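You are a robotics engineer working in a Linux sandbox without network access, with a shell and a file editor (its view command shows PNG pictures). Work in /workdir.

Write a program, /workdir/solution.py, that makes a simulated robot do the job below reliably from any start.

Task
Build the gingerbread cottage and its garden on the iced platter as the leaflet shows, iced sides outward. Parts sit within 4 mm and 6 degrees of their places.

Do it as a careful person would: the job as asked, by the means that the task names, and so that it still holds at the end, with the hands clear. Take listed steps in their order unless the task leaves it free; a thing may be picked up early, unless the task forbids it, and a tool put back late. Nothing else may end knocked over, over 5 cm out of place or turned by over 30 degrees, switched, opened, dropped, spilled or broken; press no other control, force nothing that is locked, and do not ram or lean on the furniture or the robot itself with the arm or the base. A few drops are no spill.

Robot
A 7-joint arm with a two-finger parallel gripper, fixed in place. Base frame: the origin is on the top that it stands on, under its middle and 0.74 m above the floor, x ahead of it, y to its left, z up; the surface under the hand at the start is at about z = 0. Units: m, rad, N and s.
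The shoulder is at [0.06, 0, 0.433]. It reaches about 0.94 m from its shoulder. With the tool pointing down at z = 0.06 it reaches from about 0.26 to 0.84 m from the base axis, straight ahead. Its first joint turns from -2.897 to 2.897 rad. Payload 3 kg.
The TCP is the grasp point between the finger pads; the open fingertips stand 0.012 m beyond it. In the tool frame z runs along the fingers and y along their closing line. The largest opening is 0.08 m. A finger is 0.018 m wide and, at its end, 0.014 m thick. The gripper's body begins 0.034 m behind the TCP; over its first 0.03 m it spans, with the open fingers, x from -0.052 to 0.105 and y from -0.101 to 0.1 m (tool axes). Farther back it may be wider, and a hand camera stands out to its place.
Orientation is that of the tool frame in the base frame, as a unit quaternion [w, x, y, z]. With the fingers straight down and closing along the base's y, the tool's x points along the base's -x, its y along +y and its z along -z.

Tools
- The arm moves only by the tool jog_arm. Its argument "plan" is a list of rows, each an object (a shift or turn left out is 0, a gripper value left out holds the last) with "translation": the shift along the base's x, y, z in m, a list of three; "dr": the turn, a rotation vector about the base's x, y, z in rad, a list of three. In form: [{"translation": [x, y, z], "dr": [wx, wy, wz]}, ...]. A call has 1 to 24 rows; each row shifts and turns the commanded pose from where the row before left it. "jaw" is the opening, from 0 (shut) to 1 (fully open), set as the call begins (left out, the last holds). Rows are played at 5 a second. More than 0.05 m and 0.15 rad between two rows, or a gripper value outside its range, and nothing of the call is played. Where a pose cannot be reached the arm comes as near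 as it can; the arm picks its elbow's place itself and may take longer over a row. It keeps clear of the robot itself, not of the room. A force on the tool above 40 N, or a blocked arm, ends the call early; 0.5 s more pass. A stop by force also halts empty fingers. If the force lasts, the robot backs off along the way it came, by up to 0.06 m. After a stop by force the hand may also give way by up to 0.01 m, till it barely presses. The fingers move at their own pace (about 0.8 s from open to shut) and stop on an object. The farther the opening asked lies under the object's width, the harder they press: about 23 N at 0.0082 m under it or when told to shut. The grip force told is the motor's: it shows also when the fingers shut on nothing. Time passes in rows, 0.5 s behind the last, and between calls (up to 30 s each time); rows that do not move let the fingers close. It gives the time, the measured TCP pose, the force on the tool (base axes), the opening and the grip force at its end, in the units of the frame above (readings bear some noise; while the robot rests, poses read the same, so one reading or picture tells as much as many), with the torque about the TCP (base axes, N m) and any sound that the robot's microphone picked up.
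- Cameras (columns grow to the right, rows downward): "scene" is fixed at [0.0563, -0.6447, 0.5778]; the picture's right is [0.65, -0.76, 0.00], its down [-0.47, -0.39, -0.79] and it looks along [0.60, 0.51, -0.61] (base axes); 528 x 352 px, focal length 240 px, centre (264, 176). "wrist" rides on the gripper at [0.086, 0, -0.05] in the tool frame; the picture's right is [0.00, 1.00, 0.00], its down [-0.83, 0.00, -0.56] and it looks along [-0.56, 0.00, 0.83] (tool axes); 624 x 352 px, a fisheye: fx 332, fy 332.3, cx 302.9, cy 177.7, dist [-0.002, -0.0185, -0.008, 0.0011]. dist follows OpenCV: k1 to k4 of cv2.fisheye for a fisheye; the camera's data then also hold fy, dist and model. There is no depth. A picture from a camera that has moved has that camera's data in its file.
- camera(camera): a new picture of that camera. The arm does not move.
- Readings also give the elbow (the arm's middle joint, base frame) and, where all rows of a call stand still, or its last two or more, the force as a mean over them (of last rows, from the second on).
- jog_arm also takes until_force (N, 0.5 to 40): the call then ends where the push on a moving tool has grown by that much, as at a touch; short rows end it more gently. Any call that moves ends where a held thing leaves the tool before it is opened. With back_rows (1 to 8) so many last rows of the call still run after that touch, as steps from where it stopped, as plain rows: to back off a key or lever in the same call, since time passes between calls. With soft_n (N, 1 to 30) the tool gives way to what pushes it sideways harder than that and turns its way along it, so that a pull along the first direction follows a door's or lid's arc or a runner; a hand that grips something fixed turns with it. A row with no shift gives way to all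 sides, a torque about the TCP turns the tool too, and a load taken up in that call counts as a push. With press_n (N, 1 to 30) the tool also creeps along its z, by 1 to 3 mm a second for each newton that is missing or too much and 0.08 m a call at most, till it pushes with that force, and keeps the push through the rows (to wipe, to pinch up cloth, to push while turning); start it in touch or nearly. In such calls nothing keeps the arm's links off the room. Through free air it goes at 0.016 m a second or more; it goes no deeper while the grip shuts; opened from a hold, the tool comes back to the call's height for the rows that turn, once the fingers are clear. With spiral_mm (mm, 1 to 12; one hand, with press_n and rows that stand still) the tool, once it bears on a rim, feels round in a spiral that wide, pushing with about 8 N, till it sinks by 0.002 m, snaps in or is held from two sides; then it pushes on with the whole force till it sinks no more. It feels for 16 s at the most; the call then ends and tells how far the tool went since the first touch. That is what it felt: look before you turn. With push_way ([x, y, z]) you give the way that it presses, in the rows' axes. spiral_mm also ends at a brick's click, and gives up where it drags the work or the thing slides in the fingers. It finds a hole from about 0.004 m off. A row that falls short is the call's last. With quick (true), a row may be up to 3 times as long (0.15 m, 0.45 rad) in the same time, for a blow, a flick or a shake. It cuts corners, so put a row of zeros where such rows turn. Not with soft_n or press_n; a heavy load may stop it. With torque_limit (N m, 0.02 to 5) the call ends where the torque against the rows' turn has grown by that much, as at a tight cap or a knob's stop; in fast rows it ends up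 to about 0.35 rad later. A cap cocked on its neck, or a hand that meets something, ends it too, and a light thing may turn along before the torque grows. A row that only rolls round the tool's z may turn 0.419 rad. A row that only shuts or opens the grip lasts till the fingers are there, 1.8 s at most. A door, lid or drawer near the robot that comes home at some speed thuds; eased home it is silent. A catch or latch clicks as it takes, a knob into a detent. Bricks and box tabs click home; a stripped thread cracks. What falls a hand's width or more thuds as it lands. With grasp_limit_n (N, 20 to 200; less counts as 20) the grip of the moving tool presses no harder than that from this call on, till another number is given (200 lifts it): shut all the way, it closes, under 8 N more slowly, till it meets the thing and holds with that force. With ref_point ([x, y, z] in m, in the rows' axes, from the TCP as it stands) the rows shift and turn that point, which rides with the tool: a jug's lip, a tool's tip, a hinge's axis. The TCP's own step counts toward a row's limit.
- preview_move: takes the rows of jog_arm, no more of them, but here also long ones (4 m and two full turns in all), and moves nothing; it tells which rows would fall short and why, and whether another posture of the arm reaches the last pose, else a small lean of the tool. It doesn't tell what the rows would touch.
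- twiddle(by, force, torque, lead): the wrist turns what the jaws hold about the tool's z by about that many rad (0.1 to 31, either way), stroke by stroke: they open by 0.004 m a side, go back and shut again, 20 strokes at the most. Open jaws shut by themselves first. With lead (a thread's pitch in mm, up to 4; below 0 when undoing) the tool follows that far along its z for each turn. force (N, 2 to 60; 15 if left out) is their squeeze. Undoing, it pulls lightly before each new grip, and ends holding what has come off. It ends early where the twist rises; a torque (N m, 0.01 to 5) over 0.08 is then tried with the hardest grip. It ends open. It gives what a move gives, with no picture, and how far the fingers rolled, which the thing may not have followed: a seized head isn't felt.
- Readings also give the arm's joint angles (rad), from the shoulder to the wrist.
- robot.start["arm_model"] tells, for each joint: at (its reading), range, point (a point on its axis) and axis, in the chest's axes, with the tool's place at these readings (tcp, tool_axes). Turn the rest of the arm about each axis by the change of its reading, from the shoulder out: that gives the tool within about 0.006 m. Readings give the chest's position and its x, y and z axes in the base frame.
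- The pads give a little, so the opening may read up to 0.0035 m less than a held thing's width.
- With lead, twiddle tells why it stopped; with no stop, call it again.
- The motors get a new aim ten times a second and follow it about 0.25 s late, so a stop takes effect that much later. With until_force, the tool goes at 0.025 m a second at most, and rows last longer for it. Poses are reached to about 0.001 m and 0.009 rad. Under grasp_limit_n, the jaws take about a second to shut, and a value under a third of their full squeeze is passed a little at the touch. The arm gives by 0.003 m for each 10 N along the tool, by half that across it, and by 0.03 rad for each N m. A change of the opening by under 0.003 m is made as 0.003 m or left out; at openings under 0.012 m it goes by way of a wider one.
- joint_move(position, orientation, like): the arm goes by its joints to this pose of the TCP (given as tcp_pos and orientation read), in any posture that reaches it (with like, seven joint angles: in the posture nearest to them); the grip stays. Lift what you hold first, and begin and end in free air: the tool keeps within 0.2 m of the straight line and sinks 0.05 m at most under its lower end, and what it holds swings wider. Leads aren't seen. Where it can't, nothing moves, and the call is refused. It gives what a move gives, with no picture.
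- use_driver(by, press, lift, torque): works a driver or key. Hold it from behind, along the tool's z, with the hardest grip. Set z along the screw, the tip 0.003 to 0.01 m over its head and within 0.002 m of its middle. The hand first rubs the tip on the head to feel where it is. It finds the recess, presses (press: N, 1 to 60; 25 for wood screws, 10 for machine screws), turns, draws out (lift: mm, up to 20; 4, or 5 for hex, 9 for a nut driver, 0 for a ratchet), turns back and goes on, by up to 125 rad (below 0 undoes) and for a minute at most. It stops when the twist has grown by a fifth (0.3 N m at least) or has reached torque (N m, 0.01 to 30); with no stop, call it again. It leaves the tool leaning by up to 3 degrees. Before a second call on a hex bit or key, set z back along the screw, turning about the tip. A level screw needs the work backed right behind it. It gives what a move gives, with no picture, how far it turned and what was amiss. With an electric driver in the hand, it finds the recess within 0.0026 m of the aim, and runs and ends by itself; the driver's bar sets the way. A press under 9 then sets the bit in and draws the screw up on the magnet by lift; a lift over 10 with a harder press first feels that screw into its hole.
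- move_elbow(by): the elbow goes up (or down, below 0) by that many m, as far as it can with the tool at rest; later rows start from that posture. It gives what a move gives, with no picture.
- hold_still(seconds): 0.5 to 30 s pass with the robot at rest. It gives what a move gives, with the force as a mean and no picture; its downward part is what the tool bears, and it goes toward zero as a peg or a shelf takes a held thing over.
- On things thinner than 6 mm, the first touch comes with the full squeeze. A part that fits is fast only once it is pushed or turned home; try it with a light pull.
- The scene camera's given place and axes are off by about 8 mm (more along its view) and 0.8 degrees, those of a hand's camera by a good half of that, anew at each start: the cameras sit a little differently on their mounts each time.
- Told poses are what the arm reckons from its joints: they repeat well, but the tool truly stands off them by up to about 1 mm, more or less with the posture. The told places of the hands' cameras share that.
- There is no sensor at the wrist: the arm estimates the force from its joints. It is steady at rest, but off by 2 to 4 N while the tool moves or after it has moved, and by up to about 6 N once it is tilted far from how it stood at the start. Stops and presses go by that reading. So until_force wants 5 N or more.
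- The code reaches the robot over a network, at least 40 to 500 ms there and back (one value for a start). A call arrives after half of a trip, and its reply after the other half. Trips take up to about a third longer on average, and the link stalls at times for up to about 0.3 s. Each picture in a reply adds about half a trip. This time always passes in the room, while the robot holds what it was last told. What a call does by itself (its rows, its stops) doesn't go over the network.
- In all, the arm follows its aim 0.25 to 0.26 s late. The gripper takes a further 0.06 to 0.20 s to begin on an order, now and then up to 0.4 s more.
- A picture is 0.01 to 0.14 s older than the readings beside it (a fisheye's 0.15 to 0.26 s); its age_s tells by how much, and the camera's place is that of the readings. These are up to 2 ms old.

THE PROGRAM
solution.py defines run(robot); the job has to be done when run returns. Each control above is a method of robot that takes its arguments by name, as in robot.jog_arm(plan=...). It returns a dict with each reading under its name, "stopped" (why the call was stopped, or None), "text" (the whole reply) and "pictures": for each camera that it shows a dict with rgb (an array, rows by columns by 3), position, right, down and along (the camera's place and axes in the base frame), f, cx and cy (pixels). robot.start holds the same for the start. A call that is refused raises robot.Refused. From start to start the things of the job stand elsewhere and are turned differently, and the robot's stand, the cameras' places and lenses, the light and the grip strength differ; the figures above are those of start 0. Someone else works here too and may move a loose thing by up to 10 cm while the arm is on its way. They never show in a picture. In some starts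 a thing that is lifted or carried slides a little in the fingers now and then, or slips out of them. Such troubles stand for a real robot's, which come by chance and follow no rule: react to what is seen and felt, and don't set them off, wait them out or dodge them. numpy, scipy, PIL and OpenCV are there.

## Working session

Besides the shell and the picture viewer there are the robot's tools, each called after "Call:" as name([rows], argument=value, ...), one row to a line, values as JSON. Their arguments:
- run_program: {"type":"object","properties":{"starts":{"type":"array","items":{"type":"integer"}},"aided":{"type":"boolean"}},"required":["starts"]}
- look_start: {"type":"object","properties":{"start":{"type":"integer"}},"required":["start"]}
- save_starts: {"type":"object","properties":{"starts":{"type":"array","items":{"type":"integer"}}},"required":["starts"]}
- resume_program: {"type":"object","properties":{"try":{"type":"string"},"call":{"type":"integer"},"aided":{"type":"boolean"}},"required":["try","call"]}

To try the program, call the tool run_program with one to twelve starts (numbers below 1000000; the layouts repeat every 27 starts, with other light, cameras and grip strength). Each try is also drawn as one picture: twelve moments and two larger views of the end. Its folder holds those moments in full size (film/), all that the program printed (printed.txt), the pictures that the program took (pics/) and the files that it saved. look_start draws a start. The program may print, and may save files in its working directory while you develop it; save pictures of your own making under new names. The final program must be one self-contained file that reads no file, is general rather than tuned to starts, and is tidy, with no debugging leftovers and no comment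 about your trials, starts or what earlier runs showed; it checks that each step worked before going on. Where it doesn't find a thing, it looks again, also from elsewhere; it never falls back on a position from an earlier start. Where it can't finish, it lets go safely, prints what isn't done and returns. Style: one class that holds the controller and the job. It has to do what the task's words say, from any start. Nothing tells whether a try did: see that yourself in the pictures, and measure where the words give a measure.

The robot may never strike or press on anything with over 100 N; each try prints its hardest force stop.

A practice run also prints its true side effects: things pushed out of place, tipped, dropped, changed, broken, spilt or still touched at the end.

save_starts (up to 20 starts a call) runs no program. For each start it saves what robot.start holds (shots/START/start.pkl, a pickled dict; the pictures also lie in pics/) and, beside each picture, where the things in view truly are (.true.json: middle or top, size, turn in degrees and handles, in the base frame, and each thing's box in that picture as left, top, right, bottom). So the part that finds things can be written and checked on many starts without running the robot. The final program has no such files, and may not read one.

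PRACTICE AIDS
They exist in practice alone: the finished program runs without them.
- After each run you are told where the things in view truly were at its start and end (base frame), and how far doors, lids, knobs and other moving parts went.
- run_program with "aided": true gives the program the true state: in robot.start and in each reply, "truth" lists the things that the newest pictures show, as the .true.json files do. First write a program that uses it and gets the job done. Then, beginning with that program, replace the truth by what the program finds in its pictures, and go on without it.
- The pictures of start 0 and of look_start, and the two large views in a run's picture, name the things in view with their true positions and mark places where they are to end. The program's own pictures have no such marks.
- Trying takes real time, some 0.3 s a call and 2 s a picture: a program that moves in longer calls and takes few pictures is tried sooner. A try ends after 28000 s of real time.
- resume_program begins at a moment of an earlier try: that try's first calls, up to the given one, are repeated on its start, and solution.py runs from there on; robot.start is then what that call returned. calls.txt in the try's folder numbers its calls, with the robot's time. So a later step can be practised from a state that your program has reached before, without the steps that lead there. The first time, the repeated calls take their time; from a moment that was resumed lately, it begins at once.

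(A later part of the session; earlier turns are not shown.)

```bash
cd /workdir; sed -n 330,779p src/d_class.py
```

```text
        for part, part.pose in candidates:
            rack = [Record(shape=KINDS[part.name].rack, pose=part.pose)] if upright and KINDS[part.name].rack else []
            fit(views, [(part, slack_of(part, upright))], self.scenery(part) + rack, (8, 6, 4, 3, 2), (0, 0))
            fits.append((part.matched * part.share, part, part.share, part.pose))
        _, part, part.share, part.pose = max(fits, key=lambda found: found[0])
        return part

    def recognise(self, views, upright):
        """Gives the parts that are not yet found the poses in which the views show them."""
        corner, size = (frame(-125, -395), (330, 790, 145)) if upright else (frame(-230, -500), (460, 1000, 180))
        hull = carve(views, self.scenery(), self.leaflet, self.platter.pose @ corner, size)
        for body in self.scenery()[len(self.furniture):]:
            erase(hull, body, 3)
        tried, guesses, fresh = {name: [] for name in KINDS}, {}, []
        while kinds := {part.name: part for part in self.parts if not part.found and len(tried[part.name]) < 7}:
            guesses = {name: guesses.get(name) or seek(name, hull, upright, self.rng, tried[name]) for name in kinds}
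            name = max(kinds, key=lambda n: (guesses[n][0] - 0.2) * KINDS[n].shape.radius ** 0.5)
            best, pose = guesses.pop(name)
            if best < 0.25:
                break
            poses = [pose]
            while len(poses) < (2 if upright else 6) and (
                    rival := seek(name, hull, upright, self.rng, tried[name] + poses))[0] > 0.7 * best:
                poses.append(rival[1])
            alike = [part for part in kinds.values() if KINDS[part.name].rack is KINDS[name].rack and upright] or [kinds[name]]
            part = self.best_match(product(alike, poses), views, upright)
            part.found = part.share > 0.33 and part.matched > 60
            if part.found:
                fresh.append(part)
                erase(hull, part, 9)
                guesses = {name: (score, pose) for name, (score, pose) in guesses.items() if pose is not None
                           and norm(carry_points(pose, KINDS[name].shape.centre) - centre_of(part)) > 70}
            else:
                tried[name] += poses + [pose]
        return self.confirm(fresh, views, upright)

    def confirm(self, fresh, views, upright):
        """Adjusts the views and freshly found parts to each other; keeps those that then match, each the right way round."""
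        racks = {part: Record(shape=KINDS[part.name].rack, pose=part.pose) for part in fresh if upright and KINDS[part.name].rack}
        known = [self.platter] + [part for part in self.parts if part.found and part not in fresh]
        fit(views, [(body, FIXED) for body in known] + [(part, slack_of(part, upright)) for part in fresh],
            self.furniture[1:] + self.racks + list(racks.values()), drift=(1.0, 0.003))
        for part in fresh:
            part.found, part.views = part.share > 0.42, []
            if part.found and part in racks:
                racks[part].pose = part.pose
                self.racks.append(racks[part])
        fresh = [part for part in fresh if part.found]
        for first, second in combinations(fresh, 2):
            if {first.name, second.name} in LOOK_ALIKES:
                self.tell_apart(first, second, views)
        for part in fresh:
            if part.name == "candy stick":
                part.pose = rolled_upright(part)
            if not KINDS[part.name].two_faced and iced_side(part, views, self.scenery()) < 0:
                part.pose = part.pose @ frame(yaw=180)
            if part.home is None:
                part.home = part.pose
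        return fresh

    def tell_apart(self, first, second, views):
        """Lets two parts of like outline change places if the board shows through them so."""
        vote = 0
        for view in views:
            shown = []
            for _ in range(2):
                shown.append(render(view, self.scenery() + [hand_in(view)])[2] == BOARD)
                first.pose, second.pose = second.pose, first.pose
            covered = view.like[BOARD][::2, ::2] - 0.5
            vote += covered[shown[0]].sum() - covered[shown[1]].sum()
        if vote > 0:
            first.pose, second.pose = second.pose, first.pose

    def survey(self, views):
        """Finds every part of the kit on the board."""
        self.parts = [Record(name=name, shape=sort.shape, pose=None, found=False, place=None, home=None, grip=None, views=[], missed=[])
                      for name, sort in KINDS.items() for _ in range(sort.count)]
        for turn in (0, 90):
            views = views + self.views_round(40, 280, turn) + self.views_round(40, -280, turn)
            for upright in (True, True, False)[:3 if turn else 2]:
                self.recognise(views, upright)
                if all(part.found for part in self.parts):
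                    return

    def review(self, views):
        """Holds all known parts against the views, and looks closer at those that do not match."""
        known = [part for part in self.parts if part.found]
        fit(views, [(body, FIXED) for body in [self.platter] + known], self.furniture[1:] + self.racks, (5, 3, 2))
        for part in [part for part in known if part.expected > 100 and part.share < 0.3]:
            with suppress(Stuck):
                self.inspect(part)

    def spot_of(self, part):
        return carry_points(inv(self.platter.pose), centre_of(part))[:2]

    def find_again(self, part):
        """Searches for a part round where it was last, and then all over the board."""
        self.follow([shifted(self.tool, UP * max(0, 200 - self.tool[2, 3]))], 10)
        self.set_jaws(25)
        last = np.zeros(2) if part.pose is None else self.spot_of(part)
        turn = self.rng.uniform(0, 90)
        for spot in sorted([last, (40, 0), (40, 280), (40, -280), (-150, 0)], key=lambda spot: norm(last - spot)):
            views = self.views_round(*spot, turn)
            self.review(views)
            if fresh := self.recognise(views, False):
                views += self.views_round(*self.spot_of(fresh[0]), turn + 90)
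                for glimpsed in fresh:
                    glimpsed.found = False
                self.recognise(views, False)
            if part.found:
                return
        raise Stuck(f"the {part.name} was not found")

    def register(self, views, part=None):
        """Learns the arm's error hereabouts from the platter and what stands on it; with part, measures that too."""
        anchors = [self.platter] + [p for p in self.parts if p.place and p is not part]
        others = [body for body in self.scenery(part) if not any(body is anchor for anchor in anchors)]
        if self.held:
            others.append(Record(shape=self.held.shape, pose=self.told @ self.held.in_hand))
        fit(views, [(body, FIXED) for body in anchors] + ([(part, LOOSE)] if part else []), others,
            (12, 8, 5, 3, 2, 2) if part else (6, 4, 3, 2))
        self.arm_error = views[-1].pose @ inv(views[-1].told @ self.mount)

    def locate(self, part, views):
        """Fits a part's pose to new views and to those taken since it was last touched.

        One that was set at its place is only taken to have left it if another pose matches clearly better.
        """
        before = part.pose
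        part.views += views
        self.register(part.views, part)
        if part.share < 0.7:
            guesses = [frame(z=7, pitch=pitch, roll=roll) @ frame(z=-7) for pitch, roll in product((-11, 0, 11), repeat=2)]
            guesses += [frame(y=y) for y in (-18, -9, 9, 18)]
            self.best_match(product([part], [part.pose] + [before @ guess for guess in guesses]), part.views, False)
            self.register(part.views, part)
        stayed = Record(shape=part.shape, pose=before)
        for body in (stayed, part):
            fit(views, [(body, FIXED)], self.scenery(part), ())
        if part.place and part.matched * part.share <= 1.6 * stayed.matched * stayed.share and stayed.share > 0.22:
            part.pose = before
        elif part.share < 0.37:
            part.pose, part.found, part.place, part.views = before, False, None, []
            raise Stuck(f"the {part.name} is not where it was")
        elif self.hole_of(part) is not None:
            self.true_up(part)
        if part.place and not self.sits(part, part.place):
            part.place = None

    def hole_of(self, part):
        """The middle of the floor of the hole that a lollipop stands in, or None."""
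        floors = [self.on_platter(*spot, PLATTER_TOP) for spot in GUMDROPS] + [r.pose[:3, 3] for r in self.racks if r.shape is HOLDER]
        if KINDS[part.name].rack is HOLDER and part.pose[2, 2] > 0.95:
            return next((floor for floor in floors if norm(floor - part.pose[:3, 3]) < 6), None)

    def true_up(self, part):
        """Sharpens a lollipop's pose: it balances plumb till it is touched, and then rests against its hole's rim."""
        floor, head = self.hole_of(part), carry_points(part.pose, HEAD * UP)
        off = (head - floor) * (1, 1, 0)
        plumb = part.grip is None and part.pose[2, 2] > np.cos(np.radians(4.5))
        axis = UP if plumb else unit(head - floor - RIM * UP - unit(off) * min(norm(off), PLAY))
        part.pose = twist(np.r_[0, 0, 0, np.cross(part.pose[:3, 2], axis)], head) @ part.pose
        part.pose[2, 3] = floor[2]

    def inspect(self, part):
        """Measures a part's pose from above."""
        face, foot = part.pose[:3, 0] * (1 if part.pose[2, 0] > -0.3 else -1), part.pose[:3, 1]
        eyes = [centre_of(part) + 185 * unit(UP + out * face + along * foot) for out, along in ((0.45, -0.45), (0.45, 0.45), (-0.3, 0))]
        part.views = []
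        self.locate(part, [self.look_from(eye, centre_of(part)) for eye in eyes])

    def measure(self, part, hold):
        """Measures a part's pose from both sides of where the hand takes it."""
        views = []
        for side in sorted((-55, 55), key=lambda y: gap(self.tool, part.pose @ hold.pose @ frame(y=y))[0]):
            for back, rise in ((55, 0), (55, 30), (80, 40), (60, 80), (100, 80)):
                pose = shifted(part.pose @ hold.pose @ frame(y=side, z=-back), UP * rise)
                if self.room(pose, 12) >= 12 and self.reachable(pose):
                    self.travel(pose)
                    views.append(self.look())
                    break
            else:
                views.append(self.look_from(centre_of(part) + 200 * UP + side * (part.pose @ hold.pose)[:3, 1], centre_of(part)))
        self.locate(part, views)

    # ------------------------------------------------------------ picking and placing

    def has_room(self, part, tool, opening):
        return (tool[2, 2] < -0.3 and self.room(tool, 1, opening, part) > -0.5
                and all(self.room(tool @ frame(z=-back), 2, opening, part) > 0.5 for back in (15, 30, BACK)))

    def can_hold(self, part, hold, *spots):
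        """Whether the hand gets to and away from the part at these spots with that grip; each spot keeps the answers."""
        tests = (lambda tool: self.has_room(part, tool, hold.width + 9),
                 lambda tool: self.reachable(tool) and self.reachable(tool @ frame(z=-BACK), 0.03))
        for (stage, test), spot in product(enumerate(tests), spots):
            if (hold, stage) not in spot.holds:
                spot.holds[hold, stage] = test(spot.pose @ hold.pose)
            if not spot.holds[hold, stage]:
                return False
        return True

    def transfer(self, part, start, holds, goals):
        """The best and most upright of the grips that takes a part from start to one of the goals, and that goal; or None."""
        options = [(hold.cost + round((start.pose[2] + goal.pose[2]) @ hold.pose[:, 2], 1), hold, goal) for hold in holds
                   if start.pose[2] @ hold.pose[:, 2] < -0.3 for goal in goals if goal.pose[2] @ hold.pose[:, 2] < -0.3]
        return next(((hold, goal) for _, hold, goal in sorted(options, key=lambda option: option[0])
                     if self.can_hold(part, hold, start, goal)), None)

    def goals(self, part, target):
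        turn = self.platter.pose[:3, :3]
        return [place(part.name, self.platter.pose @ target.pose @ frame(yaw=yaw), target.depth, turn @ target.way, target.above)
                for yaw in (0, 180)[:1 + KINDS[part.name].two_faced]]

    def rests(self, part):
        """The ways in which a part can stand in the free racks, or else lie where it was found."""
        if not KINDS[part.name].rack:
            yield place(part.name, part.home, 5)
        taken = [centre_of(p)[:2] for p in self.parts if p.found and p is not part]
        free = [rack for rack in self.racks if rack.shape is KINDS[part.name].rack
                and all(norm(spot - rack.pose[:2, 3]) > 30 for spot in taken)]
        for rack, roll, yaw in product(sorted(free, key=lambda rack: gap(rack.pose, part.pose)[0]), KINDS[part.name].rolls, (0, 180)):
            corners = carry_points(frame(roll=roll), part.shape.corners)
            seat = frame(0, -(corners[:, 1].min() + corners[:, 1].max()) / 2, -corners[:, 2].min(), roll=roll)
            yield place(part.name, rack.pose @ frame(yaw=yaw) @ seat, rack.shape.high[2])

    def beds(self, part):
        """Level spots on the board, the platter or empty racks where a part can lie flat, the nearer ones first."""
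        eye = self.on_platter(0, 0, 1e4)
        rays = unit(self.on_platter(*product(range(-190, 205, 3), range(-460, 460, 3), [0])) - eye)
        depth, owner, _ = cast(eye, rays, self.obstacles(part))
        ground = eye + rays * depth[:, None] + np.outer(owner >= len(self.furniture + self.racks), 50 * UP)
        flat = frame(pitch=-90 * np.sign(part.pose[2, 0])) @ frame(*-part.shape.cloud.mean(0))
        spots = [self.platter.pose @ frame(*spot) for spot in product(range(-80, 161, 20), range(-330, 331, 30), [0], range(0, 360, 30))]
        compass = [[1, 1, 0, -1, -1, -1, 0, 1], [0, 1, 1, 1, 0, -1, -1, -1]]
        for spot in sorted(spots, key=lambda spot: norm(spot[:3, 3] - centre_of(part)) + self.rng.uniform(0, 150)):
            near = ground[(abs(ground[:, :2] - spot[:2, 3]) < part.shape.radius).all(1)]
            under = near[depth_inside(part.shape.solids, carry_points(inv(spot @ flat), near) * (0, 1, 1)) > -3]
            top = under[:, 2].max()
            if top < 40 and ((under[under[:, 2] > top - 2.5, :2] - spot[:2, 3]) @ compass).max(0).min() > 10:
                yield place(part.name, shifted(spot @ flat, UP * (top + 4 - spot[2, 3])), 3)

    def to_bed(self, part, here, holds, ends):
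        """A grip across the rim, and a clear spot to lay the part on from which a leaning grip raises it to one of the ends."""
        across = list(islice((hold for hold in holds if not hold.by_faces and self.can_hold(part, hold, here)), 30))
        side = np.sign(part.pose[2, 0])
        raising = list(islice((hold for hold in grips_of(part.name) if across and -0.85 < side * hold.pose[0, 2] < -0.5
                               and (side * carry_points(hold.pose, PALM.corners)[:, 0]).min() > -2
                               and any(self.can_hold(part, hold, end) for end in ends)), 3))
        for bed in self.beds(part) if raising else ():
            around = [place(part.name, shifted(bed.pose, off), 0) for off in product((3, -3), (3, -3), [0])]
            if any(self.can_hold(part, hold, *around) for hold in raising) and (found := self.transfer(part, here, across, [bed])):
                return found

    def plan(self, part, goals):
        """A grip and where to take the part with it: to a goal, or else to a rack or a clear spot for a better grip."""
        here, grips = place(part.name, part.pose, 0), grips_of(part.name)
        if found := self.transfer(part, here, [hold for hold in KINDS[part.name].grips if hold not in part.missed], goals):
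            return found
        holds = [hold for hold in grips if hold not in part.missed and self.has_room(part, part.pose @ hold.pose, hold.width + 9)]
        firm = [hold for hold in grips if hold.by_faces and hold.cost < 2]
        ends, passed, rests = goals, [], list(self.rests(part))
        while holds and ends:
            if found := self.transfer(part, here, holds, ends) or passed and self.to_bed(part, here, holds, passed + ends):
                return found
            passed += ends
            ends = [rest for rest in rests if rest not in passed and self.transfer(part, rest, firm, ends)]
        raise Stuck(f"no grip takes the {part.name} to its place")

    def pick(self, part, hold):
        tool = part.pose @ hold.pose
        wide = self.room(tool, 2, hold.width + 18, part) > 1
        self.set_jaws(hold.width + (18 if wide else 12))
        self.travel(tool @ frame(z=-BACK))
        self.follow([tool], 5, until_force=10)
        if gap(self.tool, tool)[0] < 3:
            self.follow([], jaw=0, grasp_limit_n=20)
        part.views = []
        if not self.grips(hold):
            self.let_go(part, hold)
            raise Stuck(f"the fingers did not close on the {part.name}")
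        off = inv(self.tool) @ part.pose @ hold.pose
        part.in_hand = frame(off[0, 3], 0, off[2, 3], pitch=np.degrees(np.arctan2(off[0, 2], off[2, 2]))) @ inv(hold.pose)
        part.grip, part.place, part.taken_from, part.slid, self.held = hold, None, part.pose, False, part
        part.as_taken = self.look()
        if self.hole_of(part) is not None:
            self.follow([shifted(self.tool, part.pose[:3, 2] * 18)], 3)
        lift = 6
        while lift < 100 and clearance([Record(shape=part.shape, pose=shifted(part.pose, UP * lift))], self.obstacles(), 5) < 5:
            lift += 2
        self.follow([shifted(tool, UP * lift)], 5)

    def let_go(self, part, hold):
        """Opens as far as there is room, so that the fingers do not drag the part, and draws back."""
        self.held = None
        openings = [min(80, hold.width + extra) for extra in ((26, 20, 14, 8) if KINDS[part.name].rack is HOLDER else (8,))]
        self.follow([], jaw=next((wide for wide in openings if self.room(self.tool, 2, wide, part) > 1), openings[-1]) / 80)
        self.follow([self.tool @ frame(z=-BACK)], 8)

    def has_slid(self, part, view):
        return False

    def put(self, part, goal):
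        """Lowers the held part into the goal, feeling for the way in where it catches, and lets go of it."""
        landing = goal.pose @ frame(*goal.above)
        across = landing[:3, 0]
        first, second = (np.cross(goal.way, across), across)[::1 if part.grip.by_faces else -1]
        first = landing[:3, 1] if goal.above.any() else first
        nudges = [first * k for k in (0, 1.2, -1.2, 2.4, -2.4)] + [second * k for k in (1.2, -1.2)]

        def tool(height, nudge=0.0):
            return shifted(landing, goal.way * height + nudge) @ inv(part.in_hand)

        height = goal.depth + SAG + 8
        self.travel(tool(height))
        for count, nudge in enumerate(nudges):
            if count < 2:
                view = self.look()
                part.slid = self.has_slid(part, view)
                if part.slid:
                    break
                self.register([view])
            self.follow([tool(height, nudge)], 5)
            if height < 15 or self.follow([tool(10, nudge)], 3, until_force=10):
                self.follow([tool(0, nudge)], 2, until_force=10)
            height = (self.tool - tool(0))[:3, 3] @ goal.way
            if height < (2.5 if goal.depth < 12 else 7):
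                return self.settle(part, goal)
            part.slid = height > goal.depth + 3
            if part.slid:
                break
            height += 4
            self.follow([tool(height, nudge)], 2)
        self.follow([shifted(self.tool, goal.way * max(0, goal.depth + SAG + 8 - height))], 4)
        raise Stuck(f"the {part.name} slid in the fingers" if part.slid else f"the {part.name} does not go home")

    def settle(self, part, goal):
        """Lets go of a part that has got to its goal."""
        if goal.above.any():
            self.follow([goal.pose @ inv(part.in_hand)], 1, until_force=6)
        part.pose = self.tool @ part.in_hand
        if self.hole_of(part) is not None:
            self.balance(part, shifted(goal.pose @ inv(part.in_hand), UP * max(0, (part.pose - goal.pose)[2, 3] - 1)))
        self.let_go(part, part.grip)

    def balance(self, part, seat):
        """Presses a lollipop on the floor of its hole and eases the grip, so that it stays upright.

        One that leaned when it was taken is first trued against the hole's wall, and left standing there.
        """
        aside = part.pose[:3, 1] * 1.6 * (part.taken_from[2, 2] < 0.999)
        if aside.any():
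            self.follow([shifted(seat, 2 * UP - 1.6 * aside)], 1)
            self.follow([shifted(seat, 2 * UP + aside)], 1)
        self.follow([shifted(seat, aside - 1.2 * UP)], 1)
        self.held = None
        self.follow([], jaw=(self.opening + 2.8) / 80)
        self.follow([])

    def put_back(self, part):
        """Sets the held part down in its rack, or where it was taken from if the hand does not get there so."""
        homes = sorted((part.home, part.home @ frame(yaw=180)), key=lambda pose: gap(pose, part.taken_from)[1])
        home = next((pose for pose in homes if self.can_hold(part, part.grip, place(part.name, pose, 0))), part.taken_from)
        self.travel(shifted(home, UP * 55) @ inv(part.in_hand))
        self.follow([home @ inv(part.in_hand)], 2, until_force=10)
        part.pose, part.found = home, not part.slid
        self.let_go(part, part.grip)

    # ------------------------------------------------------------ the job

    def nearest_goal(self, part, target):
        return min(self.goals(part, target), key=lambda goal: gap(part.pose, goal.pose)[1])

    def sits(self, part, target):
        distance, angle = gap(part.pose, self.nearest_goal(part, target).pose, part.shape.centre)
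        return distance < 3 and angle < 4.5

    def in_the_way(self, part, target):
        """The uppermost other part that bars the way to one of the leaflet's places, if any."""
        goal = self.goals(part, target)[0]
        path = [Record(shape=part.shape, pose=shifted(goal.pose, goal.way * height)) for height in (6, 20, 45)]
        barring = [other for other in self.parts if other is not part and clearance(path, [other], 0) < -2.5]
        return max(barring, key=lambda other: centre_of(other)[2], default=None)

    def move(self, part, goals):
        hold, goal = self.plan(part, goals)
        self.measure(part, hold)
        self.pick(part, hold)
        self.put(part, goal)

    def advance(self, target):
        """Does the next thing that one of the leaflet's steps needs, and looks at what came of it."""
        if self.held:
            self.put_back(self.held)
        for part in self.parts:
            if not part.found:
                self.find_again(part)
                return
        spot = self.on_platter(*target.pose[:3, 3])
        part = min((p for p in self.parts if p.name == target.name and not p.place),
                   key=lambda p: (norm(p.pose[:3, 3] - spot) > 30, gap(p.pose, p.home)[0] < 10, norm(centre_of(p)[:2])))
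        if not self.sits(part, target):
            if other := self.in_the_way(part, target):
                self.move(other, list(self.rests(other)))
                self.inspect(other)
                return
            self.move(part, self.goals(part, target))
        part.place = target if self.sits(part, target) else None
        self.inspect(part)

    def open_steps(self):
        return [target for target in LEAFLET if not any(part.place is target for part in self.parts)]

    def check_all(self):
        self.set_jaws(25)
        self.review(self.views_round(0, 0))
        for part in self.parts:
            if part.place and self.hole_of(part) is not None:
                self.inspect(part)

    def assemble(self):
        """Works through the leaflet's steps, always at the first one that is open, and checks the whole at the end."""
        tries, troubles = Counter(), Counter()
        while steps := self.open_steps():
            tries[steps[0]] += 1
            if tries[steps[0]] > TRIES:
                raise Stuck(f"the {steps[0].name} does not stay at its place")
            try:
                self.advance(steps[0])
                if not self.open_steps():
                    self.check_all()
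            except (Dropped, Stuck) as trouble:
                troubles[steps[0], str(trouble)] += 1
                if troubles[steps[0], str(trouble)] == PATIENCE:
                    raise Stuck(str(trouble)) from trouble

    def build(self):
        try:
            self.find_platter()
            self.survey(self.calibrate())
            self.assemble()
        except Stuck as trouble:
            print("Stopped:", trouble)
        with suppress(Dropped, Stuck):
            if self.held:
                self.put_back(self.held)
        with suppress(Dropped, Stuck):
            self.follow([shifted(self.tool, UP * max(0, 260 - self.tool[2, 3]))], 10)
        if self.open_steps():
            print("Not in place:", ", ".join(target.name for target in self.open_steps()))
```

```bash
cd /workdir; cat src/e_dev.py src/e_run.py src/x11.py src/x0.py src/x6.py; cat dev/rp.py dev/sm.sh dev/cover.py
```

```text
import pickle, time, traceback
CAP = 1300
class Proxy:
    def __init__(s, r):
        s.r = r; s.start = r.start; s.Refused = r.Refused; s.n = 0; s.t = 0; s.t0 = time.time(); s.truth = {}; s.last = r.start
        if 'wrist' not in s.start['pictures']: s.start = dict(s.start, pictures=r.camera(camera='wrist')['pictures'])
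        s.f = open('log.txt', 'w'); s.calls = open('calls.pkl', 'wb'); s.b = None; pickle.dump(('start', {}, s.start), s.calls)
    def log(s, *a):
        print(f'[{s.n} {s.t:.0f}]', *a, file=s.f, flush=True)
    def __getattr__(s, name):
        def call(**k):
            s.n += 1
            if s.n > CAP or time.time() - s.t0 > 3300: raise SystemExit('cap')
            try: r = getattr(s.r, name)(**k)
            except s.r.Refused as e:
                s.log('REFUSED', name, str(e)[:200]); pickle.dump((name, k, str(e)), s.calls); raise
            pickle.dump((name, k, r), s.calls); s.calls.flush(); s.t = r.get('t', s.t); s.last = r
            if r['stopped'] or 'heard' in r['text']: s.log('STOP', name, (r['stopped'] or '')[:130], r.get('wrist_force'), [l for l in r['text'].split('\n') if 'heard' in l])
            return r
        return call
def six(M): return np.round(np.r_[M[:3, 3], np.degrees(Rotation.from_matrix(M[:3, :3]).as_rotvec())], 1)
class Dev(CottageBuilder):
    def rel(s, M): return six(inv(s.platter.pose) @ M)
    def true(s, part):
        tr = s.robot.last.get('truth')
        if not tr: return ''
        tr = tr if isinstance(tr, list) else tr['things']
        c = [t for t in tr if all(w in t['name'] for w in part.name.split())]
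        if not c: return ''
        t = min(c, key=lambda t: norm(np.array(t['centre']) * 1000 - centre_of(part)))
        return f"true {np.round(carry_points(inv(s.platter.pose), np.array(t['centre']) * 1000))} y{t['yaw']} t{t['tilt']}"
    def calibrate(s):
        r = super().calibrate(); s.robot.log('cal', len(r), six(s.mount), six(s.platter.pose), s.board_colour.round(), s.offset.round(1)); return r
    def recognise(s, views, upright):
        t = time.time(); r = super().recognise(views, upright)
        for p in r: s.robot.log(' found', p.name, s.rel(p.pose), p.matched, round(p.share, 2), s.true(p))
        s.robot.log('recognise', len(views), upright, round(time.time() - t, 1)); return r
    def plan(s, part, goals):
        t = time.time()
        try: h, g = super().plan(part, goals)
        except Stuck as e: s.robot.log('NOPLAN', part.name, len(s.holds(part, part.pose)), round(time.time() - t, 1)); raise
        s.robot.log('plan', part.name, 'grip', np.round(h.pose[:3, 3]), np.round(h.pose[:3, 2], 2), h.pose[:3, 1], 'goal', s.rel(g.pose), round(time.time() - t, 1)); return h, g
    def locate(s, part, views):
        P = part.pose
        try: super().locate(part, views)
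        finally: s.robot.log(' meas', part.name, s.rel(part.pose), 'd', six(inv(P) @ part.pose), part.matched, round(part.share, 2), 'arm', np.round((s.tool - s.told)[:3, 3], 1), s.true(part))
    def swing_to(s, goal, joints):
        if s.held: s.robot.log(' SWING with part')
        return super().swing_to(goal, joints)
    def pick(s, part, hold):
        super().pick(part, hold)
        if s.robot.last['gripper_force'] > 23 or not hold.by_faces: s.robot.log(' GRIPF', s.robot.last['gripper_force'], s.opening, s.true(part))
    def put_back(s, part):
        s.robot.log('PUTBACK', part.name); super().put_back(part)
    def find_again(s, part):
        s.robot.log('LOST', part.name); super().find_again(part)
    def settle(s, p, goal):
        s.robot.log(' release', s.rel(s.tool @ p.in_hand), 'arm', np.round((s.tool - s.told)[:3, 3], 1), s.platter.matched, round(s.platter.share, 2), s.true(p))
        super().settle(p, goal)
    def review(s, views):
        was = [bool(p.place) for p in s.parts]; super().review(views)
        s.robot.log('REVIEW', ' '.join(f"{p.name[:4]}:{getattr(p, 'share', 0):.2f}/{getattr(p, 'expected', 0)}" + ('' if p.found else '!LOST') + ('!OFF' if w and not p.place else '') for p, w in zip(s.parts, was)))
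        s.robot.hold_still(seconds=0.5)
    def advance(s, target):
        try: super().advance(target)
        except (Stuck, Dropped) as e: s.robot.log('TROUBLE', repr(e)); raise
def run(robot):
    np.set_printoptions(suppress=True, linewidth=200); t = time.time(); P = Proxy(robot); b = Dev(P)
    try: b.build()
    except BaseException: P.log(traceback.format_exc()); print('EXC')
    P.log('end', round(time.time() - t))


def run(robot):
    CottageBuilder(robot).build()

class Dropper(Dev):
    todrop=()
    def put(s, part, goal):
        k=13-len(s.open_steps()); s.armed = k in s.todrop and part.name==LEAFLET[k].name
        if s.armed: s.todrop.remove(k)
        try: return super().put(part, goal)
        finally: s.armed=False
    def follow(s, poses, step=40, **o):
        if getattr(s,'armed',False) and s.held and len(poses)>4:
            s.armed=False; cut=int(s.r2.integers(0,len(poses)-2))
            super().follow(poses[:cut+1], step); h,s.held=s.held,None
            s.robot.log('DROPPING',h.name,cut,len(poses),s.rel(s.tool@h.in_hand))
            super().follow(poses[cut+1:cut+4], step, jaw=(s.opening+6)/80); s.held=h
            super().follow([], jaw=0)
        return super().follow(poses, step, **o)
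    def survey(s, views):
        s.r2=np.random.default_rng(int(abs(s.mount[0,3])*1e5)); s.todrop=[int(k) for k in s.r2.permutation(DROPS)[:NDROP] if s.r2.uniform()<PDROP]; s.robot.log('TODROP',s.todrop)
        super().survey(views)
def run(robot):
    np.set_printoptions(suppress=True, linewidth=200); t = time.time(); P = Proxy(robot); b = Dropper(P)
    try: b.build()
    except BaseException: P.log(traceback.format_exc()); print('EXC')
    P.log('end', round(time.time() - t))
DROPS=[0,1,2,3,6,7,8,9,10,11,12]; NDROP=1; PDROP=.5; CAP=900

RACK=[('door gable',-5,-285),('heart gable',-85,-285),('wall',0,250),('wall',80,250),('roof',80,-285),('roof',160,-285),('candy stick',165,0),('forked tree',-85,210),('arched tree',-85,315),('fence',160,210),('fence',160,315),('yellow lollipop',0,360),('pink lollipop',80,360)]
def nominal(b):
    W=b.platter.pose
    b.parts=[Record(name=m,shape=KINDS[m].shape,pose=W@frame(x,y,21 if 'stick' in m else 12),found=True,place=None,grip=None,views=[],missed=[]) for m,x,y in RACK]
    for p in b.parts: p.home=p.pose
    b.racks=[Record(shape=KINDS[p.name].rack,pose=p.pose.copy(),name=p.name) for p in b.parts if KINDS[p.name].rack]
def tr(P,name):
    t=P.last['truth']; t=t if isinstance(t,list) else t['things']; c=[x for x in t if all(w in x['name'] for w in name.split())]
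    return c[0] if c else {'tilt':-1}

class Dropper(Dev):
    todrop=None
    def put(s, part, goal):
        s.armed = s.todrop is not None and part.name == s.todrop
        try: return super().put(part, goal)
        finally: s.armed=False
    def follow(s, poses, step=40, **o):
        if getattr(s,'armed',False) and s.held and len(poses)>4:
            s.armed=False; s.todrop=None; cut=int(s.r2.integers(0,len(poses)-2))
            super().follow(poses[:cut+1], step); h,s.held=s.held,None
            s.robot.log('DROPPING',h.name,cut,len(poses),s.rel(s.tool@h.in_hand))
            super().follow(poses[cut+1:cut+4], step, jaw=(s.opening+6)/80); s.held=h
            super().follow([], jaw=0)
        return super().follow(poses, step, **o)
def run(robot):
    global TRIES
    np.set_printoptions(suppress=True, linewidth=200); P = Proxy(robot); b = Dropper(P); TRIES=9; ALL=list(LEAFLET); res=[]
    b.find_platter(); b.calibrate(); nominal(b); b.r2=np.random.default_rng(int(abs(b.mount[0,3])*1e5))
    for group in GROUPS:
        for k in group:
            target=ALL[k]; b.todrop=None if target.name=='roof' else target.name; n0=P.n; ok=False
            for _ in range(TRIES if 'lolli' not in target.name else 6):
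                try: b.advance(target)
                except (Stuck,Dropped) as e:
                    if 'no grip' in str(e) or 'not found' in str(e): break
                except BaseException: P.log(traceback.format_exc()); break
                ok=any(p.place is target or ('lolli' in p.name and p.name==target.name and p.found and b.leans_in(p,target)) for p in b.parts)
                if ok: break
            res.append(f'{k}:{"ok" if ok else "FAIL"}({P.n-n0})'); P.log('RESULT',res[-1])
            if not ok:
                with suppress(Stuck,Dropped):
                    if b.held: b.put_back(b.held)
                b.held=None; b.parts=[p for p in b.parts if p.found]
                for p in b.parts:
                    if p.name==target.name and not p.place and gap(p.pose,p.home)[0]>10: p.name0=p.name; b.racks.append(Record(shape=p.shape,pose=p.pose)); b.parts.remove(p); break
                break
    print(' '.join(res))
GROUPS=[range(7),(7,8),(9,),(10,),(11,),(12,)]
import sys,pickle,time,glob
exec(open('/workdir/dev/lib.py').read())
def six(M): return np.round(np.r_[M[:3, 3], np.degrees(Rotation.from_matrix(M[:3, :3]).as_rotvec())], 1)
from mont import mont,bright
np.set_printoptions(precision=2,suppress=True,linewidth=200)
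def load(run):
    f=open(glob.glob(f'/workdir/runs/{run}*/calls.pkl')[0],'rb'); out=[]
    while True:
        try: out.append(pickle.load(f))
        except EOFError: return out
def things(tr): return tr if isinstance(tr,list) else tr['things']
def rebuild(C,upto=None):
    """builder with calibration from the first calls; returns builder and {call index: view}"""
    class R:
        start=C[0][2]; Refused=Exception
    if 'wrist' not in R.start['pictures']:
        i=[c[0] for c in C].index('camera'); R.start=dict(C[i-1][2],pictures=C[i][2]['pictures'],arm_model=R.start['arm_model'])
    b=CottageBuilder(R); cams=[i for i,c in enumerate(C) if c[0]=='camera']; st={'k':0}
    def prev(i):
        while C[i][0]=='camera' or isinstance(C[i][2],str): i-=1
        return C[i][2]
    def cam(camera):
        return C[st['i']][2]
    R.camera=staticmethod(cam); look0=b.look
    def at(i):
        st['i']=i; b.note(prev(i)); return look0()
    def look():
        st['k']+=1; return at(cams[st['k']-1])
    b.look=look; b.travel=lambda *a,**k:None; b.follow=lambda *a,**k:True; b.set_jaws=lambda *a:None
    b.find_platter(); b.cal=b.calibrate(); b.at=at; b.cams=cams; b.st=st
    return b
def overlay(v,bodies,scen=[],k=3,crop=None,reach=3,pad=12):
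    im=cv2.resize(bright(v.rgb),None,fx=k,fy=k,interpolation=cv2.INTER_CUBIC); allp=[]
    for b in bodies:
        s=match_outline(v,b,scen+bodies+[hand_in(v)],reach); allp.append(s.all)
        for p in s.all: cv2.circle(im,tuple(np.round((p+.5)*k-.5).astype(int)),1,(0,0,255),-1)
        for p,o in zip(project(v,s.points),s.offset): cv2.circle(im,tuple(np.round((p+.5)*k-.5).astype(int)),1,(0,255,255) if abs(o)<0.7 else (255,0,255) if o>0 else (255,255,0),-1)
    if crop is None:
        a=np.concatenate(allp); crop=np.r_[np.maximum(a.min(0)-pad,0),a.max(0)+pad].astype(int) if len(a) else (0,0,50,50)
    return im[crop[1]*k:crop[3]*k,crop[0]*k:crop[2]*k][::-1,::-1]
def pack(ims,width=1900,fn='/workdir/v.png'):
    rows=[[]]
    for i in ims:
        if sum(j.shape[1]+4 for j in rows[-1])+i.shape[1]>width and rows[-1]: rows.append([])
        rows[-1].append(i)
    out=[]
    for r in rows:
        h=max(i.shape[0] for i in r); o=np.hstack([np.pad(i,((0,h-i.shape[0]+4),(0,4),(0,0))) for i in r])[:,:width]; out.append(np.pad(o,((0,0),(0,width-o.shape[1]),(0,0))))
    cv2.imwrite(fn,np.vstack(out)[:,:,::-1])
def pics(C,idx,cols=3,k=1): mont([bright(C[i][2]['pictures']['wrist']['rgb'][::-1,::-1]) for i in idx],cols,k=k,labels=idx)
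def tool_of(r):
    M=frame(*np.array(r['tcp_pos'])*1000); M[:3,:3]=Rotation.from_quat(np.roll(r['orientation'],-1)).as_matrix(); return M
def track(C,name,a,b):
    last=None
    for i in range(a,min(b,len(C))):
        n,k,r=C[i]
        if isinstance(r,str) or 'tcp_pos' not in r: continue
        T=tool_of(r); c=[t for t in things(r['truth']) if name in t['name']]
        if not c: continue
        t=min(c,key=lambda t:norm(np.array(t['centre'])*1000-T[:3,3])); p=np.array(t['centre'])*1000
        print(i,r['t'],np.round(T[:3,3],1),'op',round(r['opening']*1000,1),'in tool',np.round(carry_points(inv(T),p),1),t['yaw'],t['tilt'],'F',r['wrist_force'],'S' if r['stopped'] else '')
LAYS={0:(520,235,0),1:(420,335,0),2:(520,185,0),4:(498.5,-95.5,-45),9:(470,285,0),22:(470,235,0)}
for a,bs in{0:(10,14,17,18,24,25),1:(7,),2:(3,8,11,13,15,16,19,20,21,26),4:(5,6,12),22:(23,)}.items():
    for b in bs: LAYS[b]=LAYS[a]
def WOF(run): x,y,a=LAYS[int(run.split('start')[1])%27]; return frame(x,y,0,a)
RACK=[('door gable',-5,-285),('heart gable',-85,-285),('wall',0,250),('wall',80,250),('roof',80,-285),('roof',160,-285),('candy stick',165,0),('forked tree',-85,210),('arched tree',-85,315),('fence',160,210),('fence',160,315),('yellow lollipop',0,360),('pink lollipop',80,360)]
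def nominal(b,n):
    W=b.platter.pose
    b.parts=[Record(name=m,shape=KINDS[m].shape,pose=W@frame(x,y,21 if 'stick' in m else 12),found=True,place=None,grip=None,views=[],missed=[]) for m,x,y in RACK]
    b.racks=[Record(shape=KINDS[p.name].rack,pose=p.pose.copy(),name=p.name) for p in b.parts if KINDS[p.name].rack]
    for p,tg in zip(b.parts[:n],LEAFLET): p.pose=W@tg.pose; p.place=tg
    for p,(m,x,y) in zip(b.parts,RACK): p.home=W@frame(x,y,21 if 'stick' in m else 12)
# summary of a batch
for d in /workdir/runs/$1_*; do echo "== $(basename $d) $(tail -1 $d/log.txt | cut -c1-60) $(cat $d/printed.txt | tr '\n' ' ' | cut -c1-110)"; grep -E "TROUBLE|DROPPING|Error|SWING" $d/log.txt | sed -E "s/TROUBLE //; s/Stuck\('the //; s/'\)//; s/Dropped.*/DROP/; s/^\[([0-9]+) [0-9]+\]/\1/; s/ \[.*//" | head -${2:-9} | tr '\n' ';'; echo " lolli: $(grep -c 'plan yellow' $d/log.txt) $(grep -c 'plan pink' $d/log.txt)"; done
# planner coverage over the offline drops: cover.py RUN steps count [old]
import sys
from rp import *
C=load(sys.argv[1]); b=rebuild(C); del C; W=b.platter.pose
D=pickle.load(open('drops_1.pkl','rb'))+pickle.load(open('drops_2.pkl','rb')); fails=[]
for k in map(int,sys.argv[2].split(',')):
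    res=Counter(); t0=time.time()
    for n,(kk,M,share,sp) in [(n,d) for n,d in enumerate(D) if d[0]==k][:int(sys.argv[3])]:
        c=carry_points(M,KINDS[LEAFLET[k].name].shape.centre)
        if c[2]<0 or sp>40: res['off']+=1; continue
        nominal(b,k); b.held=None; b.opening=20; p=b.parts[k]; p.pose=W@M
        for q in b.parts: q.tried=[]
        if 'stick' in p.name: p.pose=rolled_upright(p)
        goals=b.goals(p,LEAFLET[k]); tag=''
        try:
            for _ in range(5):
                if b.sits(p,LEAFLET[k]): break
                if hasattr(b,'dry'): tag+=b.dry(p,goals)
                else:
                    h,g=b.plan(p,goals); tag+=('f' if h.by_faces else 'r')+('G' if any(g is x for x in goals) else 'B' if g.depth==3 else 'R'); p.pose=shifted(g.pose,-UP*0.0)
                    if 'stick' in p.name and not b.sits(p,LEAFLET[k]): p.pose=rolled_upright(p)
            else: tag='LOOP'
        except Stuck: tag='X'+tag+('0' if not any(b.can_hold(p,h,place(p.name,p.pose,0)) for h in grips_of(p.name)) else '+')
        res[tag]+=1
        if tag[:1] in ('X','L'): fails.append((n,tag))
    print(k,LEAFLET[k].name,'fail',sum(v for t,v in res.items() if t[:1] in ('X','L')),dict(res),round(time.time()-t0),flush=True)
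print('FAILS',' '.join(f'{n}{t}' for n,t in fails))
```

```bash
cd /workdir; ls runs | sed 's/_.*//' | uniq -c | tr '\n' ' '; echo; sh dev/sm.sh 037 12; ps -o etime,cmd -p 14341,14342
```

```text
      1 002       1 004       1 005       1 006       4 007       1 008       1 009       6 010       1 011       3 012      12 013       1 014      10 015       1 016       1 017       1 018       1 019       1 020       1 021       9 022       1 023       1 024       1 025       1 026       1 027       1 028       6 029      11 030       6 031       4 032       5 033       4 034       4 035       3 036      12 037       3 038       2 039       2 040 
== 037_start200 [901 1850] end 3255 EXC 
515 pink lollipop is not where it was;595 pink lollipop is not where it was;745 pink lollipop was not found; lolli: 5 5
== 037_start201 [625 1179] end 2113 
 lolli: 1 4
== 037_start202 [390 774] end 1267 Stopped: no grip takes the forked tree to its place Not in place: forked tree, arched tree, fence, fence, yell
312 DROPPING arched tree 30 42;314 DROP;389 Stuck('no grip takes the forked tree to its place;389 Stuck('no grip takes the forked tree to its place;389 Stuck('no grip takes the forked tree to its place;389 Stuck('no grip takes the forked tree to its place; lolli: 0 0
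== 037_start203 [402 808] REVIEW door:0.55/377 hear:0.85/40 wall:0.64/76 wal 
187 wall does not go home;388 DROP; lolli: 0 0
== 037_start204 [524 1193] end 2010 
 lolli: 1 1
== 037_start205 [514 952] end 1740 
 lolli: 1 1
== 037_start206 [661 1488] end 2543 
308 DROPPING arched tree 7 18;310 DROP; lolli: 2 2
== 037_start207 [191 399] end 762 Stopped: no grip takes the wall to its place Not in place: wall, roof, roof, candy stick, forked tree, arched 
156 DROPPING wall 29 42;158 DROP;190 Stuck('no grip takes the wall to its place;190 Stuck('no grip takes the wall to its place;190 Stuck('no grip takes the wall to its place;190 Stuck('no grip takes the wall to its place; lolli: 0 0
== 037_start208 [230 494] end 939 Stopped: no grip takes the wall to its place Not in place: wall, roof, roof, candy stick, forked tree, arched 
152 wall does not go home;200 DROPPING wall 32 42;202 DROP;229 Stuck('no grip takes the wall to its place;229 Stuck('no grip takes the wall to its place;229 Stuck('no grip takes the wall to its place;229 Stuck('no grip takes the wall to its place; lolli: 0 0
== 037_start209 [292 584] end 1002 Stopped: no grip takes the candy stick to its place Not in place: candy stick, forked tree, arched tree, fence
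258 DROP;291 Stuck('no grip takes the candy stick to its place;291 Stuck('no grip takes the candy stick to its place;291 Stuck('no grip takes the candy stick to its place;291 Stuck('no grip takes the candy stick to its place; lolli: 0 0
== 037_start211 [596 1356] end 2314 Stopped: no grip takes the yellow lollipop to its place Not in place: yellow lollipop, pink lollipop 
94 DROP;392 DROP;559 DROPPING yellow lollipop 5 22;561 DROP;595 Stuck('no grip takes the yellow lollipop to its place;595 Stuck('no grip takes the yellow lollipop to its place;595 Stuck('no grip takes the yellow lollipop to its place;595 Stuck('no grip takes the yellow lollipop to its place; lolli: 1 0
== 037_start217 [129 327] end 530 Stopped: the hand did not get to where it should Not in place: heart gable, wall, wall, roof, roof, candy stic
95 hand did not get to where it should;106 hand did not get to where it should;117 hand did not get to where it should;128 hand did not get to where it should; lolli: 0 0
    ELAPSED CMD
```

```bash
cd /workdir; cat dev/ed.py; grep -n "" runs/037_start217/log.txt | sed -n 16,45p | cut -c1-260; cat dev/t64.py
```

```text
import re
def sub(fn,a,b,n=1):
    s=open('/workdir/src/'+fn).read(); assert s.count(a)>=1 and (n==0 or s.count(a)==n),(s.count(a),a); open('/workdir/src/'+fn,'w').write(s.replace(a,b))
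def method(name,text,fn='d_class.py',ind='    '):
    s=open('/workdir/src/'+fn).read()
    m=re.search(r'^(%s@[^\n]*\n)?%sdef %s\(.*?(?=\n\n+%s(def |# |@)|\n\n+[A-Za-z#@]|\n*\Z)'%(ind,ind,name,ind),s,re.S|re.M); assert m,name
    open('/workdir/src/'+fn,'w').write(s[:m.start()]+text.strip('\n')+s[m.end():] if text.strip() else s[:m.start()].rstrip('\n')+s[m.end():])
def func(name,text,fn): method(name,text,fn,'')
16:[50 90] recognise 15 True 141.8
17:[50 90] plan door gable grip [ 0.  0. 92.] [ 0.  0. -1.] [1. 0. 0.] goal [ 13. -45.  24.   0.  -0.   0.] 3.7
18:[57 134]  meas door gable [  -5.4 -285.5   11.4   -0.3    0.1    0. ] d [ 0.1 -0.1 -0.5 -0.3  0.1  0. ] 388 0.82 arm [-0.3  0.  -0.1] true [  -4. -286.   71.] y90.0 t0
19:[64 147]  GRIPF 25.2 7.2 true [  -4. -286.   87.] y90.0 t0
20:[69 159]  release [ 12.9 -45.9  24.7  -0.3   0.2  -0.1] arm [ 0.1 -0.  -0. ] 452 0.92 true [ 14. -46.  84.] y90.0 t0
21:[83 188]  meas door gable [ 12.9 -45.9  24.7  -0.3   0.2  -0.1] d [0. 0. 0. 0. 0. 0.] 798 0.82 arm [ 0.2 -0.3 -0.6] true [ 14. -46.  83.] y90.0 t0
22:[83 188] plan heart gable grip [ 0.  0. 92.] [ 0.  0. -1.] [1. 0. 0.] goal [-63. -45.  24.  -0.  -0. 180.] 0.6
23:[91 202]  meas heart gable [ -85.2 -285.8   11.3   -0.4    0.3    0.1] d [ 0.2 -0.3 -0.7 -0.4  0.3  0. ] 301 0.83 arm [-0.2 -0.2 -0.9] true [ -84. -286.   71.] y90.0 t0
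24:[95 218] TROUBLE Stuck('the hand did not get to where it should')
25:[95 218] plan heart gable grip [ 0.  0. 92.] [ 0.  0. -1.] [1. 0. 0.] goal [-63. -45.  24.  -0.  -0. 180.] 0.6
26:[103 239]  meas heart gable [ -85.1 -285.7   11.3   -0.4    0.3    0. ] d [ 0.1  0.2 -0.1  0.1  0.  -0. ] 290 0.79 arm [ 0.1 -0.  -0.9] true [ -84. -286.   71.] y90.0 t0
27:[106 254] TROUBLE Stuck('the hand did not get to where it should')
28:[106 254] plan heart gable grip [ 0.  0. 92.] [ 0.  0. -1.] [1. 0. 0.] goal [-63. -45.  24.  -0.  -0. 180.] 0.9
29:[114 274]  meas heart gable [ -85.1 -285.6   11.3   -0.4    0.3    0.1] d [ 0.   0.1  0.  -0.   0.   0. ] 289 0.79 arm [ 0.1 -0.1 -0.8] true [ -84. -286.   71.] y90.0 t0
30:[117 290] TROUBLE Stuck('the hand did not get to where it should')
31:[117 290] plan heart gable grip [ 0.  0. 92.] [ 0.  0. -1.] [1. 0. 0.] goal [-63. -45.  24.  -0.  -0. 180.] 1.0
32:[125 310]  meas heart gable [ -85.1 -285.5   11.2   -0.4    0.4    0.1] d [ 0.   0.1 -0.1 -0.   0.   0. ] 290 0.79 arm [-0.  -0.1 -0.9] true [ -84. -286.   71.] y90.0 t0
33:[128 326] TROUBLE Stuck('the hand did not get to where it should')
34:[129 327] end 530
from rp import *
import cProfile,pstats
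C=load('037_start204'); b=rebuild(C); del C; W=b.platter.pose
D=pickle.load(open('drops_1.pkl','rb'))+pickle.load(open('drops_2.pkl','rb'))
k=9; pr=cProfile.Profile()
for n,(kk,M,share,sp) in [(n,d) for n,d in enumerate(D) if d[0]==k][:8]:
    nominal(b,k); b.held=None; b.opening=20; p=b.parts[k]; p.pose=W@M; goals=b.goals(p,LEAFLET[k]); here=place(p.name,p.pose,0)
    hs=[h for h in grips_of(p.name) if b.can_hold(p,h,here)]
    print(n,carry_points(M,p.shape.centre).round(),'normal',M[:3,0],'up',M[:3,2],'holds',sum(h.by_faces for h in hs),sum(not h.by_faces for h in hs))
    try:
        t=time.time(); pr.enable(); h,g=b.plan(p,goals); print('   ',h.pose[:3,3],h.pose[:3,2],round(h.cost,1),six(inv(W)@g.pose),g.depth,round(time.time()-t,1))
    except Stuck: print('   X',[(h.pose[:3,3].round(),h.pose[:3,2]) for h in hs[:2]])
    pr.disable()
pstats.Stats(pr).sort_stats('cumtime').print_stats(12)
```

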